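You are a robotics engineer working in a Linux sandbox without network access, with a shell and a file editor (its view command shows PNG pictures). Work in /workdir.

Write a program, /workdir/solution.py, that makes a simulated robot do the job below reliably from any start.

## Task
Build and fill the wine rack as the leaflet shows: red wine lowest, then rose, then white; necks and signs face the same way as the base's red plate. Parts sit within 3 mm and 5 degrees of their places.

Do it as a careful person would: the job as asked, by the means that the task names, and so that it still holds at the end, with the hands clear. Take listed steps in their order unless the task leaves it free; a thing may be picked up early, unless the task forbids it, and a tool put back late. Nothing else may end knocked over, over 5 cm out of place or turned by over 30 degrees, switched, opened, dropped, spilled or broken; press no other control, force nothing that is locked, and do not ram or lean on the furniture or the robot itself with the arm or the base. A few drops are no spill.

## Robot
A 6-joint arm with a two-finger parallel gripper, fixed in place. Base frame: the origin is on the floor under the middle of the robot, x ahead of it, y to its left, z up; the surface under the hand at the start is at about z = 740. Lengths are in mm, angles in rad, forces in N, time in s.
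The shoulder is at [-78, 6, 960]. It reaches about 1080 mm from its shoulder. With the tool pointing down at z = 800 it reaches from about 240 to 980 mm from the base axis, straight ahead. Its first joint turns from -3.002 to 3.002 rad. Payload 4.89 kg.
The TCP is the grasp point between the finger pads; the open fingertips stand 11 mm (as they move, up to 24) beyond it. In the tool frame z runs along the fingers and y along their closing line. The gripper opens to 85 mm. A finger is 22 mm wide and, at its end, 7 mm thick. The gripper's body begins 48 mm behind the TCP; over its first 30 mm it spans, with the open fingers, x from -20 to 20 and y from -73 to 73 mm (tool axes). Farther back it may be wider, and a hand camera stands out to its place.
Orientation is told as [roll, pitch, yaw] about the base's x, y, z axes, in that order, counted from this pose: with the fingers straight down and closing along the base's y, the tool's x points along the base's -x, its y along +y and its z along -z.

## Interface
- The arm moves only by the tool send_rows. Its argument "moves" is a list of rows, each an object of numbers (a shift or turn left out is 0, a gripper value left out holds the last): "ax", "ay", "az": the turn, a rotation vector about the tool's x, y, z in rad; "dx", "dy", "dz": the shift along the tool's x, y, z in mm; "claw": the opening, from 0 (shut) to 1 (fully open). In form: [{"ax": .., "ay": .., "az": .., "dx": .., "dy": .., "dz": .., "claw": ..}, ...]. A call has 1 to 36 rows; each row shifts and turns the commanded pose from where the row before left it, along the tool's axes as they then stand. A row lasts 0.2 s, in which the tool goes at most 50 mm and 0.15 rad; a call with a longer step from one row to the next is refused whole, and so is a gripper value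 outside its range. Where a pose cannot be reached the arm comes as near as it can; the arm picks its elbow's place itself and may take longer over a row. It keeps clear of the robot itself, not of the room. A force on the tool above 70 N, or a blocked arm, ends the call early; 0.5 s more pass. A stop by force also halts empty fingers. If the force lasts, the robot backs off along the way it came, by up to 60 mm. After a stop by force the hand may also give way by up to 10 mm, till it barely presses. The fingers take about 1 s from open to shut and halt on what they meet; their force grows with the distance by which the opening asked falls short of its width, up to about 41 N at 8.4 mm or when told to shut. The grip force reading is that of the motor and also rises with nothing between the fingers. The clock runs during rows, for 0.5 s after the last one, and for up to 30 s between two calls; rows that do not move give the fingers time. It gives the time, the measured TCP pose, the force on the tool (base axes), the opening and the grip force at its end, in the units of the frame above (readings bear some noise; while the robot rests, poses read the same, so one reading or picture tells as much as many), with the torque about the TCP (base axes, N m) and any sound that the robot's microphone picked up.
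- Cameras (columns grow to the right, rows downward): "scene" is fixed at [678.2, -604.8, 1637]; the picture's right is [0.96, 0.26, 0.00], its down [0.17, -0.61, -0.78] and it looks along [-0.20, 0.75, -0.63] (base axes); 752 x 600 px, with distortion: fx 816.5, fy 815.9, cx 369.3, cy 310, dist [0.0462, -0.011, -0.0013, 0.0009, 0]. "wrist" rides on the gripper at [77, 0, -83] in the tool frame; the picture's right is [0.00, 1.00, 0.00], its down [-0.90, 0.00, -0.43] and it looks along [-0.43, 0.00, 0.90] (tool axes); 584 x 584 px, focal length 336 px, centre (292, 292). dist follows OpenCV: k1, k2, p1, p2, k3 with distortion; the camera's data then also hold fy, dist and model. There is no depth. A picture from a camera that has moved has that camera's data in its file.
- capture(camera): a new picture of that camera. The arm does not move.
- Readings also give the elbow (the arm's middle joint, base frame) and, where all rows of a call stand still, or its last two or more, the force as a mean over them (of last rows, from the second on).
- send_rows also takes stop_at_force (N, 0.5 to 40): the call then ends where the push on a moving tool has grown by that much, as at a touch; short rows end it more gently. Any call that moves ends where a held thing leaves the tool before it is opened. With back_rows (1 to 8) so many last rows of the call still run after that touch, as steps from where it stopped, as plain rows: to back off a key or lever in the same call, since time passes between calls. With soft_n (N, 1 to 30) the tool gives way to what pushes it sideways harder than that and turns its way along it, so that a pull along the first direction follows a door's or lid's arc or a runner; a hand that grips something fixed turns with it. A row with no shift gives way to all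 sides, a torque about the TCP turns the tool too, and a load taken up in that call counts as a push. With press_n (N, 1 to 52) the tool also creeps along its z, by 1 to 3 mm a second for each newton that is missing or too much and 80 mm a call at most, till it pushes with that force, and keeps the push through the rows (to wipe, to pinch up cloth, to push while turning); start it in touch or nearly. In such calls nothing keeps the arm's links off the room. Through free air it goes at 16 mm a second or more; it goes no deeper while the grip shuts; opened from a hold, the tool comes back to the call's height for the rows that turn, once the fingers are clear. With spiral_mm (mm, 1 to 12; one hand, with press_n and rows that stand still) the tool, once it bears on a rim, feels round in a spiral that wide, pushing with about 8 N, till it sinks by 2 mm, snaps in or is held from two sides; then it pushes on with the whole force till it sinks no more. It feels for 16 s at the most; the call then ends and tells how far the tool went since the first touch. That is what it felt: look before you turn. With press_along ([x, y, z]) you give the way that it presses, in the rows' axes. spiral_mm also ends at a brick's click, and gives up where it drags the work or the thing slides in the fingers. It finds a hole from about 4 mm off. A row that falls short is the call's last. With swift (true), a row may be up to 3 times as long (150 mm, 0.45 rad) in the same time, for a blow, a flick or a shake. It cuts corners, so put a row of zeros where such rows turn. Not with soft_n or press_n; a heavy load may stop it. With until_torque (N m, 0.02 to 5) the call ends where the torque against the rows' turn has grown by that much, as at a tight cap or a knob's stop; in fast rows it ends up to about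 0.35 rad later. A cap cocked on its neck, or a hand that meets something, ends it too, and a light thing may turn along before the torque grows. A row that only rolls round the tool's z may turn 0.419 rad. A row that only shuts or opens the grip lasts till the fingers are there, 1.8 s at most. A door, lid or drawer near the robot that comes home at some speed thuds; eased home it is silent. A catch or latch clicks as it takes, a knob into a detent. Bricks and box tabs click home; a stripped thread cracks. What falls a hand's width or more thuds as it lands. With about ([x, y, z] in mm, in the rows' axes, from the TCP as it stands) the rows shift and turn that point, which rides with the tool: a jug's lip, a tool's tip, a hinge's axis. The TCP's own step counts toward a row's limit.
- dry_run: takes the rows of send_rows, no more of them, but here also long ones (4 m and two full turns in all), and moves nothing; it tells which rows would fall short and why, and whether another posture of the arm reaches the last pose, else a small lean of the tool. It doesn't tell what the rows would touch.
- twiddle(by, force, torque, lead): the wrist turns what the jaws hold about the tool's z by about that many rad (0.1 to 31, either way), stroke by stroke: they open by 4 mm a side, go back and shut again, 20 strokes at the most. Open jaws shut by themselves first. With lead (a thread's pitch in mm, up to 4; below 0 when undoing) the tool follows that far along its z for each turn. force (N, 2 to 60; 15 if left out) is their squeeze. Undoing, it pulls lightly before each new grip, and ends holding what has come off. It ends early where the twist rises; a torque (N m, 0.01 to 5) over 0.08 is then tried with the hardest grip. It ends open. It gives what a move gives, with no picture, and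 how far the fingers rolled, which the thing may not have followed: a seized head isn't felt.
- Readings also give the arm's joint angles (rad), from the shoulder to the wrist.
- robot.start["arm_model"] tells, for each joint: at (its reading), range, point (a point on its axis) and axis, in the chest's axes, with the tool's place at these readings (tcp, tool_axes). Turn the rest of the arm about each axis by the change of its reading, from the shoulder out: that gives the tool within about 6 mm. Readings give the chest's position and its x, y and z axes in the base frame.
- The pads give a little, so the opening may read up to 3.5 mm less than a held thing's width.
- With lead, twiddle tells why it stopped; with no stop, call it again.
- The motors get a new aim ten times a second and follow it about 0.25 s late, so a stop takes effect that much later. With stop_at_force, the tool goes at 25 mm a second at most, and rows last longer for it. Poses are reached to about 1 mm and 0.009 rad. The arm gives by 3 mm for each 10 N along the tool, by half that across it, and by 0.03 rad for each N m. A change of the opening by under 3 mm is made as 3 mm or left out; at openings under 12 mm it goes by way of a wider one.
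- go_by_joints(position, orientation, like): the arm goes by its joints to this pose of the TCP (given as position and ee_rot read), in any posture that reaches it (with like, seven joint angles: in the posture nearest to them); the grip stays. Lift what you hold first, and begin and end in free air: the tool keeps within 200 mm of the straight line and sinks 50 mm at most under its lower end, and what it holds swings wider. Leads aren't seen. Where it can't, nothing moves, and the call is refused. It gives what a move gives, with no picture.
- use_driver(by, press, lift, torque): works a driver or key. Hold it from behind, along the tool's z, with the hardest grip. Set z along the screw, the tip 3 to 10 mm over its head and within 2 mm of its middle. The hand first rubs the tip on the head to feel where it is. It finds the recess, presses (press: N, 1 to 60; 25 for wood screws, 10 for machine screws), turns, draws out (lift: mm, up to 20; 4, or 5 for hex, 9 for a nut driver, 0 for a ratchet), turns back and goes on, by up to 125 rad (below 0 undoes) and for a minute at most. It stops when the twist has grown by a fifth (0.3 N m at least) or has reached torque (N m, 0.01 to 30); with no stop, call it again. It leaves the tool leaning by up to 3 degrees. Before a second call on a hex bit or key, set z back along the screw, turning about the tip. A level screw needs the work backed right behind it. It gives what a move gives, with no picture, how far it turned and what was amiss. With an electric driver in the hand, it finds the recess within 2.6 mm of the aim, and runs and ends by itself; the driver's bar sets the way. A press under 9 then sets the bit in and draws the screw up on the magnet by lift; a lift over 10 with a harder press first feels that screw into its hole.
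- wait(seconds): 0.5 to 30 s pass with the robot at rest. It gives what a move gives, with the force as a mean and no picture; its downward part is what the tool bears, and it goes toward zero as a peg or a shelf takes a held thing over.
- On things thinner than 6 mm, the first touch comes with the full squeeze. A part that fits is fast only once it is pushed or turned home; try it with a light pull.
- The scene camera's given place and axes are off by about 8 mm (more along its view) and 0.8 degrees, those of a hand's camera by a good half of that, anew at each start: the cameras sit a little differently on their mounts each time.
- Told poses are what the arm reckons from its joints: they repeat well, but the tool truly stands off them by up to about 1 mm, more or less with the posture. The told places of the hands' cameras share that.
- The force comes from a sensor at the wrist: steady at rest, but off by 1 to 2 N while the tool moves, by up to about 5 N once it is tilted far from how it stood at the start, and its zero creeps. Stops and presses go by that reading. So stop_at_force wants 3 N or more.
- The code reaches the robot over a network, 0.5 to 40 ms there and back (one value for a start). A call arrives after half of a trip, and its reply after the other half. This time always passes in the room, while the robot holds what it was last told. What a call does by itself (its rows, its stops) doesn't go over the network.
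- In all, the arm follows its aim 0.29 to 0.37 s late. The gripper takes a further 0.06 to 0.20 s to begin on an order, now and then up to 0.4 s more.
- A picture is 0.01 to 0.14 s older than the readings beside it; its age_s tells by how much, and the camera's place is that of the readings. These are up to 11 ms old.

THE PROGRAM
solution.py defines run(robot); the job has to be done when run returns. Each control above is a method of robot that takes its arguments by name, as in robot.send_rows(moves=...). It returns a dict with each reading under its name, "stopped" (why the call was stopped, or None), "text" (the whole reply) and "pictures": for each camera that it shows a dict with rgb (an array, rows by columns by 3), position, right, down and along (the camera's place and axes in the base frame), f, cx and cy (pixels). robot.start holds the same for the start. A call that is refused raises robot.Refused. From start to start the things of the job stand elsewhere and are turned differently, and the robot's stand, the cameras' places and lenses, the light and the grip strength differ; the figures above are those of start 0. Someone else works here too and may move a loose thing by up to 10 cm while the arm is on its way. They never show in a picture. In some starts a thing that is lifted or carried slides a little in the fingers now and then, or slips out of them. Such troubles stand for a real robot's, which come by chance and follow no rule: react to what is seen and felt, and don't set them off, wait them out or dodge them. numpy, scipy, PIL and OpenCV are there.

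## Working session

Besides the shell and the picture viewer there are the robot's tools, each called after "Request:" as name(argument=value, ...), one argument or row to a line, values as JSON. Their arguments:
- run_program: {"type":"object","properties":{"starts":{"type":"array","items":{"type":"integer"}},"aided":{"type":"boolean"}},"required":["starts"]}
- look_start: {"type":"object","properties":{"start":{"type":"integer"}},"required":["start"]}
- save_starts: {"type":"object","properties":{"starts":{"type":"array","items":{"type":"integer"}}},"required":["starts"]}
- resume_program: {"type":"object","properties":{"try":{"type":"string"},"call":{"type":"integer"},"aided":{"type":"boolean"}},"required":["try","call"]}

Start 0 reads:
clock: 0.0
position: [-52.8, 501.8, 1001.2]
ee_rot: [0.0, 0.0, 0.0]
contact_force: [0.0, 0.0, 0.0]
ft_torque: [0.0, 0.0, 0.0]
gripper_width: 85.1
grasp_force: 0.0
joint angles: [1.529, 0.072, 0.0, 1.866, 1.937, 1.571, 1.527]
elbow: [53.9, 31.2, 1384.2]
chest position: [0.1, -0.1, 960.0]
chest axes: [[1.0, 0.0, 0.0], [0.0, 1.0, 0.0], [0.0, 0.0, 1.0]]
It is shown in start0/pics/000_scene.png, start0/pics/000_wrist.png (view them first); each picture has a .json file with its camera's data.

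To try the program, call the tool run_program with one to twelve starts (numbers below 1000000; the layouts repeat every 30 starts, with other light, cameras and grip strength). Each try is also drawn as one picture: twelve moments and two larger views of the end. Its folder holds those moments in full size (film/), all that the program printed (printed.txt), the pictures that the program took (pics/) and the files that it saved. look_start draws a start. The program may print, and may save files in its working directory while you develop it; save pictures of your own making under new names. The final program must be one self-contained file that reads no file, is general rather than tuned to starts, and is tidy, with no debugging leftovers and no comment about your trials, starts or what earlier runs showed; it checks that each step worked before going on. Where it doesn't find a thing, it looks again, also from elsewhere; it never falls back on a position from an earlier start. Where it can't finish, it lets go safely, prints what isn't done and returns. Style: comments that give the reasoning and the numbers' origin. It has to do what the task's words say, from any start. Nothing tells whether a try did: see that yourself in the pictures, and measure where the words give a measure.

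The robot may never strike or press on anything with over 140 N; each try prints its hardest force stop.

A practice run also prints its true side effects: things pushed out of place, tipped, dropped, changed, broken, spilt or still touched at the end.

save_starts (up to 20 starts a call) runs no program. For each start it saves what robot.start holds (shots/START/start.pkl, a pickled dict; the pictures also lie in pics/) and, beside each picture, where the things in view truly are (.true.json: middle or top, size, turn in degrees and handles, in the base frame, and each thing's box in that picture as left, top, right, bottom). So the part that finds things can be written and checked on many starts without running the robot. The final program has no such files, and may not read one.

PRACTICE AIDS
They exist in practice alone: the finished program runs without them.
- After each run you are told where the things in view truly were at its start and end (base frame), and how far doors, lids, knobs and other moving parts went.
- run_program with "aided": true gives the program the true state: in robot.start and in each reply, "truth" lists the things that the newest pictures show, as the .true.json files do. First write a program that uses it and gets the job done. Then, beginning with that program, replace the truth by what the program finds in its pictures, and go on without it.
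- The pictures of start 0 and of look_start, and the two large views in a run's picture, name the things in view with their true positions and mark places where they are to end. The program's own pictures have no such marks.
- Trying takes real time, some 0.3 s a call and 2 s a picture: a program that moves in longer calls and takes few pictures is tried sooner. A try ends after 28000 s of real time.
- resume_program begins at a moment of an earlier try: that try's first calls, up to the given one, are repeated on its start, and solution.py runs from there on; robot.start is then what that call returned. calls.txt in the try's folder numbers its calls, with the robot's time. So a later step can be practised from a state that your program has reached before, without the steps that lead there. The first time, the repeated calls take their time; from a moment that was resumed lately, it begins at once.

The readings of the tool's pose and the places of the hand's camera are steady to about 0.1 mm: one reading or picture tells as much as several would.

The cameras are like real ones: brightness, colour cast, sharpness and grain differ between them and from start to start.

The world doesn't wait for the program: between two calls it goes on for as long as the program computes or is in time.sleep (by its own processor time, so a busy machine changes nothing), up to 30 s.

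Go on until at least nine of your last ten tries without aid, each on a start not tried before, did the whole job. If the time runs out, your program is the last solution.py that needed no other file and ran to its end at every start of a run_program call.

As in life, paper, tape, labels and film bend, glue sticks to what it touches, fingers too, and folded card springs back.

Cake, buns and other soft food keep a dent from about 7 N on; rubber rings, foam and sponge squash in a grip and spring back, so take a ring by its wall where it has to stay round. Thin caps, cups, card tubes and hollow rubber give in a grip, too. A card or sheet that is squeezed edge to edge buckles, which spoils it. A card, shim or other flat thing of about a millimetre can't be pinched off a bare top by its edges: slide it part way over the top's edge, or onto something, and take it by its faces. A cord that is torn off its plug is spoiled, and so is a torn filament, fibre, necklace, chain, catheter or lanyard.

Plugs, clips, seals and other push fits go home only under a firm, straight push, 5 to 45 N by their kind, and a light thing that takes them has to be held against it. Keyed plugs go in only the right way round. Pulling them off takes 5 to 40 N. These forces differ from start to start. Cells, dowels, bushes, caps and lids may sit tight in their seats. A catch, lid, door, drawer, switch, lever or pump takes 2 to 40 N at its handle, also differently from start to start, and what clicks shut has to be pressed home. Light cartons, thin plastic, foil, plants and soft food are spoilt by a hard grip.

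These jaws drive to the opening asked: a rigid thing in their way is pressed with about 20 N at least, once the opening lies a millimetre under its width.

```bash
cd /workdir; ls -laR . | head -50; cat start0/pics/*.json; nproc; free -g; python3 -c "import cv2, scipy, numpy; print(cv2.__version__, scipy.__version__, numpy.__version__)"
```

```text
.:
total 16
drwxr-xr-x  4 agent agent 4096 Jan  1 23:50 .
drwxr-xr-x 22 root  root  4096 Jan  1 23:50 ..
drwxr-xr-x  2 agent agent 4096 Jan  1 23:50 pics
drwxr-xr-x  3 agent agent 4096 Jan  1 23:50 start0

./pics:
total 8
drwxr-xr-x 2 agent agent 4096 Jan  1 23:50 .
drwxr-xr-x 4 agent agent 4096 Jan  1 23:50 ..

./start0:
total 12
drwxr-xr-x 3 agent agent 4096 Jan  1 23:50 .
drwxr-xr-x 4 agent agent 4096 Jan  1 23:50 ..
drwxr-xr-x 2 agent agent 4096 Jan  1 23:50 pics

./start0/pics:
total 1076
drwxr-xr-x 2 agent agent   4096 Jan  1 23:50 .
drwxr-xr-x 3 agent agent   4096 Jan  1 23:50 ..
-rw-r--r-- 1 agent agent    272 Jan  1  1970 000_scene.json
-rw-r--r-- 1 agent agent 648361 Jan  1  1970 000_scene.png
-rw-r--r-- 1 agent agent    195 Jan  1  1970 000_wrist.json
-rw-r--r-- 1 agent agent 431593 Jan  1  1970 000_wrist.png
{"position": [678.2, -604.8, 1637.0], "right": [0.965, 0.2622, 0.0], "down": [0.1655, -0.609, -0.7757], "along": [-0.2034, 0.7485, -0.6311], "f": 816.5, "cx": 369.3, "cy": 310.0, "fy": 815.9, "dist": [0.0462, -0.011, -0.0013, 0.0009, 0], "model": "radial", "age_s": 0.028}{"position": [-130.8, 501.2, 1084.0], "right": [-0.0015, 1.0, -0.0006], "down": [0.9023, 0.0016, 0.4311], "along": [0.4311, 0.0001, -0.9023], "f": 335.9, "cx": 292.0, "cy": 292.0, "age_s": 0.021}2
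               total        used        free      shared  buff/cache   available
Mem:               3           0           3           0           0           3
Swap:              0           0           0
4.12.0 1.16.1 2.3.5
```

View /workdir/start0/pics/000_scene.png

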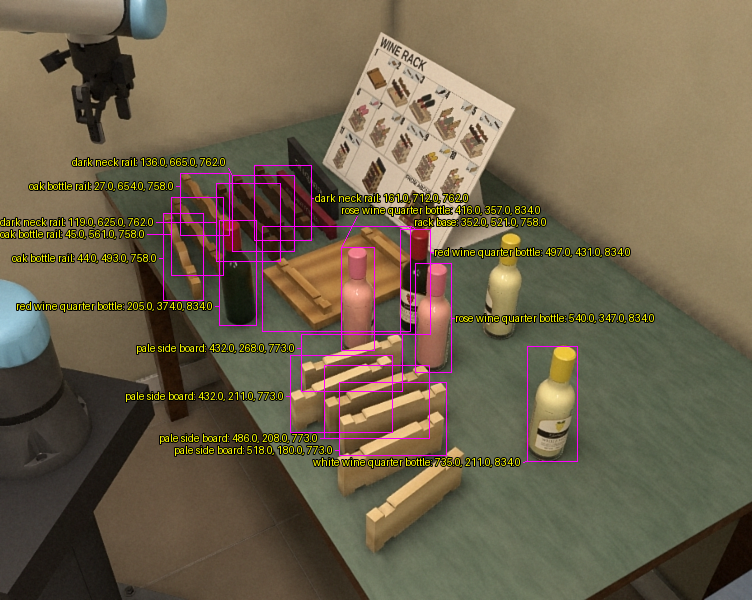

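View /workdir/start0/pics/000_wrist.png

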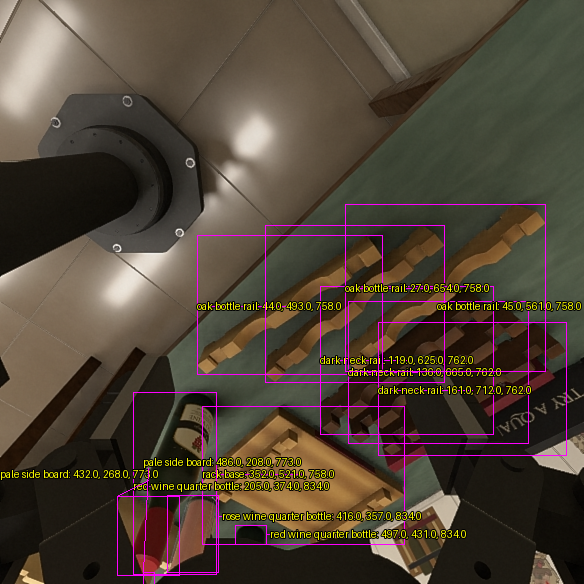

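Request:
save_starts(
  starts=[0,1,2,3,4,5,6,7,8,9,10,11,12,13,14,15,16,17,18,19],
)

```text
shots/0: start.pkl, pics/000_scene.true.json, pics/000_wrist.true.json
shots/1: start.pkl, pics/000_scene.true.json, pics/000_wrist.true.json
shots/2: start.pkl, pics/000_scene.true.json, pics/000_wrist.true.json
shots/3: start.pkl, pics/000_scene.true.json, pics/000_wrist.true.json
shots/4: start.pkl, pics/000_scene.true.json, pics/000_wrist.true.json
shots/5: start.pkl, pics/000_scene.true.json, pics/000_wrist.true.json
shots/6: start.pkl, pics/000_scene.true.json, pics/000_wrist.true.json
shots/7: start.pkl, pics/000_scene.true.json, pics/000_wrist.true.json
shots/8: start.pkl, pics/000_scene.true.json, pics/000_wrist.true.json
shots/9: start.pkl, pics/000_scene.true.json, pics/000_wrist.true.json
shots/10: start.pkl, pics/000_scene.true.json, pics/000_wrist.true.json
shots/11: start.pkl, pics/000_scene.true.json, pics/000_wrist.true.json
shots/12: start.pkl, pics/000_scene.true.json, pics/000_wrist.true.json
shots/13: start.pkl, pics/000_scene.true.json, pics/000_wrist.true.json
shots/14: start.pkl, pics/000_scene.true.json, pics/000_wrist.true.json
shots/15: start.pkl, pics/000_scene.true.json, pics/000_wrist.true.json
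shots/16: start.pkl, pics/000_scene.true.json, pics/000_wrist.true.json
shots/17: start.pkl, pics/000_scene.true.json, pics/000_wrist.true.json
shots/18: start.pkl, pics/000_scene.true.json, pics/000_wrist.true.json
shots/19: start.pkl, pics/000_scene.true.json, pics/000_wrist.true.json
```

Request:
look_start(
  start=1,
)

```text
clock: 0.0
position: [131.9, 425.9, 1012.0]
ee_rot: [0.0, 0.0, 0.0]
contact_force: [0.0, 0.0, 0.0]
ft_torque: [0.0, 0.0, 0.0]
gripper_width: 85.1
grasp_force: 0.1
joint angles: [1.087, -0.143, 0.0, 2.042, 1.899, 1.571, 1.087]
elbow: [25.8, -50.0, 1381.1]
chest position: [-0.1, 0.0, 960.1]
chest axes: [[1.0, 0.0, 0.0], [0.0, 1.0, 0.0], [0.0, 0.0, 1.0]]
pictures: runs/002_start1/pics/000_scene.png, runs/002_start1/pics/000_wrist.png
```

Request:
save_starts(
  starts=[20,21,22,23,24,25,26,27,28,29],
)

```text
shots/20: start.pkl, pics/000_scene.true.json, pics/000_wrist.true.json
shots/21: start.pkl, pics/000_scene.true.json, pics/000_wrist.true.json
shots/22: start.pkl, pics/000_scene.true.json, pics/000_wrist.true.json
shots/23: start.pkl, pics/000_scene.true.json, pics/000_wrist.true.json
shots/24: start.pkl, pics/000_scene.true.json, pics/000_wrist.true.json
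shots/25: start.pkl, pics/000_scene.true.json, pics/000_wrist.true.json
shots/26: start.pkl, pics/000_scene.true.json, pics/000_wrist.true.json
shots/27: start.pkl, pics/000_scene.true.json, pics/000_wrist.true.json
shots/28: start.pkl, pics/000_scene.true.json, pics/000_wrist.true.json
shots/29: start.pkl, pics/000_scene.true.json, pics/000_wrist.true.json
```

```bash
cd /workdir; ls -R shots/0 runs; cat shots/0/pics/000_scene.true.json; echo; python3 -c "
import pickle
d=pickle.load(open('shots/0/start.pkl','rb'))
for k,v in d.items():
    if k!='pictures': print(k, v)
for k,v in d['pictures'].items():
    print(k, {a:(b if a!='rgb' else b.shape) for a,b in v.items()})
"
```

```text
runs:
002_start1

runs/002_start1:
pics

runs/002_start1/pics:
000_scene.json
000_scene.png
000_wrist.json
000_wrist.png

shots/0:
pics
start.pkl

shots/0/pics:
000_scene.json
000_scene.png
000_scene.true.json
000_wrist.json
000_wrist.png
000_wrist.true.json
{"time_s": 0.0, "things": [{"name": "rack base", "centre": [352.0, 521.0, 758.0], "size": [250.0, 180.0, 36.0], "yaw": -131.0, "tilt": 0, "foot_top_z": [740.0, 776.0], "box": [262, 226, 410, 331]}, {"name": "dark neck rail", "centre": [119.0, 625.0, 762.0], "size": [236.0, 16.0, 44.0], "yaw": -42.0, "tilt": 0, "foot_top_z": [740.0, 784.0], "box": [216, 183, 280, 261]}, {"name": "oak bottle rail", "centre": [44.0, 493.0, 758.0], "size": [236.0, 16.0, 36.0], "yaw": -53.0, "tilt": 0, "foot_top_z": [740.0, 776.0], "box": [163, 213, 203, 300]}, {"name": "red wine quarter bottle", "centre": [205.0, 374.0, 834.0], "size": [52.0, 52.0, 188.0], "yaw": -144.0, "tilt": 0, "foot_top_z": [740.0, 928.0], "box": [219, 220, 256, 325]}, {"name": "red wine quarter bottle", "centre": [497.0, 431.0, 834.0], "size": [52.0, 52.0, 188.0], "yaw": -12.0, "tilt":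 0, "foot_top_z": [740.0, 928.0], "box": [400, 229, 430, 334]}, {"name": "pale side board", "centre": [432.0, 268.0, 773.0], "size": [162.0, 16.0, 66.0], "yaw": 41.0, "tilt": 0, "foot_top_z": [740.0, 806.0], "box": [301, 334, 402, 391]}, {"name": "pale side board", "centre": [432.0, 211.0, 773.0], "size": [162.0, 16.0, 66.0], "yaw": 45.0, "tilt": 0, "foot_top_z": [740.0, 806.0], "box": [290, 355, 392, 432]}, {"name": "dark neck rail", "centre": [136.0, 665.0, 762.0], "size": [236.0, 16.0, 44.0], "yaw": -43.0, "tilt": 0, "foot_top_z": [740.0, 784.0], "box": [232, 175, 294, 251]}, {"name": "oak bottle rail", "centre": [45.0, 561.0, 758.0], "size": [236.0, 16.0, 36.0], "yaw": -45.0, "tilt": 0, "foot_top_z": [740.0, 776.0], "box": [171, 197, 223, 275]}, {"name": "rose wine quarter bottle", "centre": [416.0, 357.0, 834.0], "size": [52.0, 52.0, 188.0], "yaw": 137.0, "tilt": 0, "foot_top_z": [740.0, 928.0], "box": [341, 247, 374, 350]}, {"name": "rose wine quarter bottle", "centre": [540.0, 347.0, 834.0], "size": [52.0, 52.0, 188.0], "yaw": 150.0, "tilt": 0, "foot_top_z": [740.0, 928.0], "box": [415, 263, 451, 372]}, {"name": "pale side board", "centre": [486.0, 208.0, 773.0], "size": [162.0, 16.0, 66.0], "yaw": 42.0, "tilt": 0, "foot_top_z": [740.0, 806.0], "box": [324, 365, 429, 438]}, {"name": "pale side board", "centre": [518.0, 180.0, 773.0], "size": [162.0, 16.0, 66.0], "yaw": 40.0, "tilt": 0, "foot_top_z": [740.0, 806.0], "box": [339, 382, 446, 455]}, {"name": "dark neck rail", "centre": [161.0, 712.0, 762.0], "size": [236.0, 16.0, 44.0], "yaw": -46.0, "tilt": 0, "foot_top_z": [740.0, 784.0], "box": [254, 165, 311, 240]}, {"name": "oak bottle rail", "centre": [27.0, 654.0, 758.0], "size": [236.0, 16.0, 36.0], "yaw": 137.0, "tilt": 0, "foot_top_z": [740.0, 776.0], "box":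 [180, 173, 229, 235]}, {"name": "white wine quarter bottle", "centre": [735.0, 211.0, 834.0], "size": [52.0, 52.0, 188.0], "yaw": 29.0, "tilt": 0, "foot_top_z": [740.0, 928.0], "box": [527, 346, 577, 461]}]}
stopped None
text clock: 0.0
position: [-52.8, 501.8, 1001.2]
ee_rot: [0.0, 0.0, 0.0]
contact_force: [0.0, 0.0, 0.0]
ft_torque: [0.0, 0.0, 0.0]
gripper_width: 85.1
grasp_force: 0.0
joint angles: [1.529, 0.072, 0.0, 1.866, 1.937, 1.571, 1.527]
elbow: [53.9, 31.2, 1384.2]
chest position: [0.1, -0.1, 960.0]
chest axes: [[1.0, 0.0, 0.0], [0.0, 1.0, 0.0], [0.0, 0.0, 1.0]]
clock 0.0
position [-52.8, 501.8, 1001.2]
ee_rot [0.0, 0.0, 0.0]
contact_force [0.0, 0.0, 0.0]
ft_torque [0.0, 0.0, 0.0]
gripper_width 85.1
grasp_force 0.0
joint angles [1.529, 0.072, 0.0, 1.866, 1.937, 1.571, 1.527]
elbow [53.9, 31.2, 1384.2]
chest position [0.1, -0.1, 960.0]
chest axes [[1.0, 0.0, 0.0], [0.0, 1.0, 0.0], [0.0, 0.0, 1.0]]
arm_model {'at': [1.52838, 0.07208, 0.0, 1.86541, 1.93801, 1.57149, 1.52786], 'range': [[-2.96706, 2.96706], [-1.65806, 1.95477], [0.0, 0.0], [0.03491, 2.86234], [-1.15192, 4.76475], [-2.96706, 2.96706], [-3.05433, 3.05433]], 'point': [[60.0, 0.0, 0.0], [-77.9, 5.9, 0.0], [-77.9, 5.9, 0.0], [54.3, 30.9, 423.9], [69.8, 396.5, 283.3], [-57.0, 401.9, 283.3], [-52.7, 501.9, 183.4]], 'axis': [[0.0, 0.0, 1.0], [-0.9991, 0.0424, 0.0], [0.0, 0.0, 0.0], [-0.9991, 0.0424, 0.0], [0.9991, -0.0424, 0.0], [-0.0424, -0.9991, -0.0005], [0.0007, 0.0005, -1.0]], 'slides': [False, False, False, False, False, False, False], 'tcp': [-52.6, 501.9, 41.3], 'tool_axes': [[-1.0, -0.0004, -0.0007], [-0.0004, 1.0, 0.0005], [0.0007, 0.0005, -1.0]]}
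scene {'position': array([ 678.2, -604.8, 1637. ]), 'right': array([0.965 , 0.2622, 0.    ]), 'down': array([ 0.1655, -0.609 , -0.7757]), 'along': array([-0.2034,  0.7485, -0.6311]), 'f': 816.5, 'cx': 369.3, 'cy': 310.0, 'fy': 815.9, 'dist': array([ 0.0462, -0.011 , -0.0013,  0.0009,  0.    ]), 'model': 'radial', 'age_s': 0.028, 'rgb': (600, 752, 3)}
wrist {'position': array([-130.8,  501.2, 1084. ]), 'right': array([-1.5e-03,  1.0e+00, -6.0e-04]), 'down': array([0.9023, 0.0016, 0.4311]), 'along': array([ 4.311e-01,  1.000e-04, -9.023e-01]), 'f': 335.9, 'cx': 292.0, 'cy': 292.0, 'age_s': 0.021, 'rgb': (584, 584, 3)}
```

View /workdir/runs/002_start1/pics/000_scene.png

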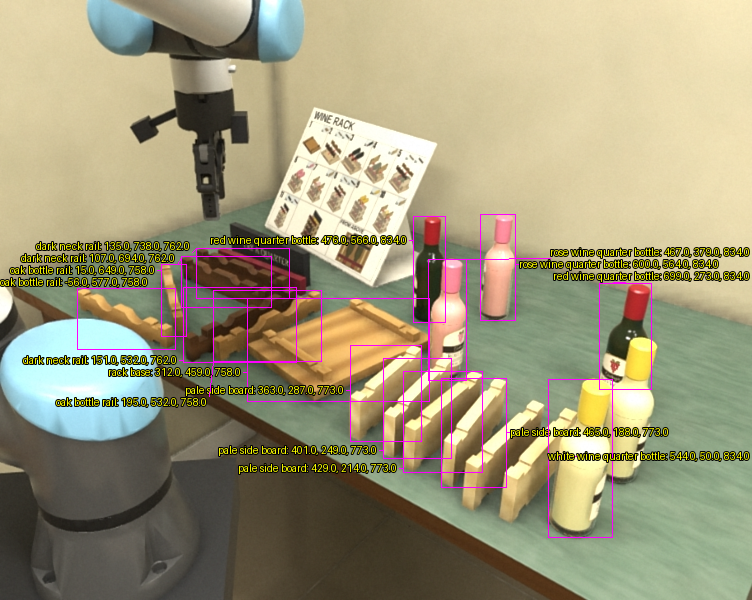

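```bash
cd /workdir; mkdir -p v; cat > mont.py <<'E'
import pickle, cv2, numpy as np, sys
def load(s): return pickle.load(open(f'shots/{s}/start.pkl','rb'))
for g in range(5):
    ims=[]
    for s in range(g*6,g*6+6):
        im=load(s)['pictures']['scene']['rgb'][:,:,::-1].copy()
        print(s, im.shape, load(s)['pictures']['scene']['position'], load(s)['pictures']['wrist']['rgb'].shape, load(s)['pictures']['wrist']['f'],load(s)['position'])
        im=cv2.resize(im,(752,600))
        cv2.putText(im,str(s),(10,30),0,1,(0,0,255),2)
        ims.append(im)
    cv2.imwrite(f'v/m{g}.png',np.vstack([np.hstack(ims[:3]),np.hstack(ims[3:])]))
im=load(0)['pictures']['scene']['rgb'][:,:,::-1]
cv2.imwrite('v/s0.png',cv2.resize(im[20:560,140:600],None,fx=3,fy=3,interpolation=cv2.INTER_CUBIC))
E
python3 mont.py
```

```text
0 (600, 752, 3) [ 678.2 -604.8 1637. ] (584, 584, 3) 335.9 [-52.8, 501.8, 1001.2]
1 (600, 752, 3) [ 246.5 -506.8 1321.2] (584, 584, 3) 335.9 [131.9, 425.9, 1012.0]
2 (600, 752, 3) [ 420.1 -516.5 1522.3] (584, 584, 3) 335.9 [326.6, 556.2, 1039.2]
3 (600, 752, 3) [ 801.1 -319.7 1604.7] (584, 584, 3) 335.9 [306.1, 453.6, 1025.3]
4 (600, 752, 3) [ 633.5 -607.2 2198.9] (584, 584, 3) 335.9 [376.1, 273.0, 1039.2]
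5 (600, 752, 3) [-347.6  366.5 1662.6] (584, 584, 3) 335.9 [449.3, 254.2, 1004.3]
6 (600, 752, 3) [ 792.8 -395.6 1478.4] (584, 584, 3) 335.9 [122.7, 435.3, 1083.7]
7 (600, 752, 3) [  948.2 -1333.   2114.6] (584, 584, 3) 335.9 [511.6, 208.1, 1078.8]
8 (600, 752, 3) [-167.5  686.  1738.6] (584, 584, 3) 335.9 [419.8, 245.6, 1064.0]
9 (600, 752, 3) [-130.8  535.9 1753.3] (584, 584, 3) 335.9 [444.2, -51.5, 1052.0]
10 (600, 752, 3) [-210.2  580.  1668.2] (584, 584, 3) 335.9 [611.3, 0.8, 983.4]
11 (600, 752, 3) [-254.5  461.5 1643.2] (584, 584, 3) 335.9 [391.7, 342.5, 1003.8]
12 (600, 752, 3) [ -49.3  685.9 1703.9] (584, 584, 3) 335.9 [536.6, 132.3, 1036.7]
13 (600, 752, 3) [ 704.1 -447.7 1475. ] (584, 584, 3) 335.9 [401.9, 325.6, 1031.3]
14 (600, 752, 3) [ 659.7 -357.7 1895.8] (584, 584, 3) 335.9 [396.8, 470.9, 1082.6]
15 (600, 752, 3) [ 956.2 -206.8 1466.3] (584, 584, 3) 335.9 [559.4, 32.9, 1068.1]
16 (600, 752, 3) [-173.7  588.6 1743.1] (584, 584, 3) 335.9 [426.4, 241.1, 1074.5]
17 (600, 752, 3) [ 827.3 -572.8 1803.6] (584, 584, 3) 335.9 [388.8, 305.8, 994.9]
18 (600, 752, 3) [-123.8  614.4 1687. ] (584, 584, 3) 335.9 [395.4, 184.2, 1049.6]
19 (600, 752, 3) [ 755.  -149.3 1715.3] (584, 584, 3) 335.9 [388.0, 422.1, 1066.2]
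20 (600, 752, 3) [  835.7 -1003.6  1969.3] (584, 584, 3) 335.9 [197.2, 516.0, 1072.6]
21 (600, 752, 3) [ 542.8 -404.5 1568.1] (584, 584, 3) 335.9 [332.3, 432.8, 1023.4]
22 (600, 752, 3) [-208.8  460.9 1625.5] (584, 584, 3) 335.9 [441.9, 423.6, 989.2]
23 (600, 752, 3) [ 558.1 -216.9 1549.8] (584, 584, 3) 335.9 [349.2, 526.7, 1009.6]
24 (600, 752, 3) [ 615.7 -781.3 1588.8] (584, 584, 3) 335.9 [430.9, 338.0, 1048.3]
25 (600, 752, 3) [ 241.8  283.9 1848. ] (584, 584, 3) 335.9 [524.7, 295.5, 1031.3]
26 (600, 752, 3) [ 478.7 -788.6 2232.1] (584, 584, 3) 335.9 [613.7, 163.4, 1085.1]
27 (600, 752, 3) [-124.9  656.5 1757.3] (584, 584, 3) 335.9 [558.4, 250.4, 1058.4]
28 (600, 752, 3) [ 763.9 -138.  1620.7] (584, 584, 3) 335.9 [309.4, 377.4, 1013.8]
29 (600, 752, 3) [-280.6  456.4 1595.2] (584, 584, 3) 335.9 [499.5, 336.5, 1071.3]
```

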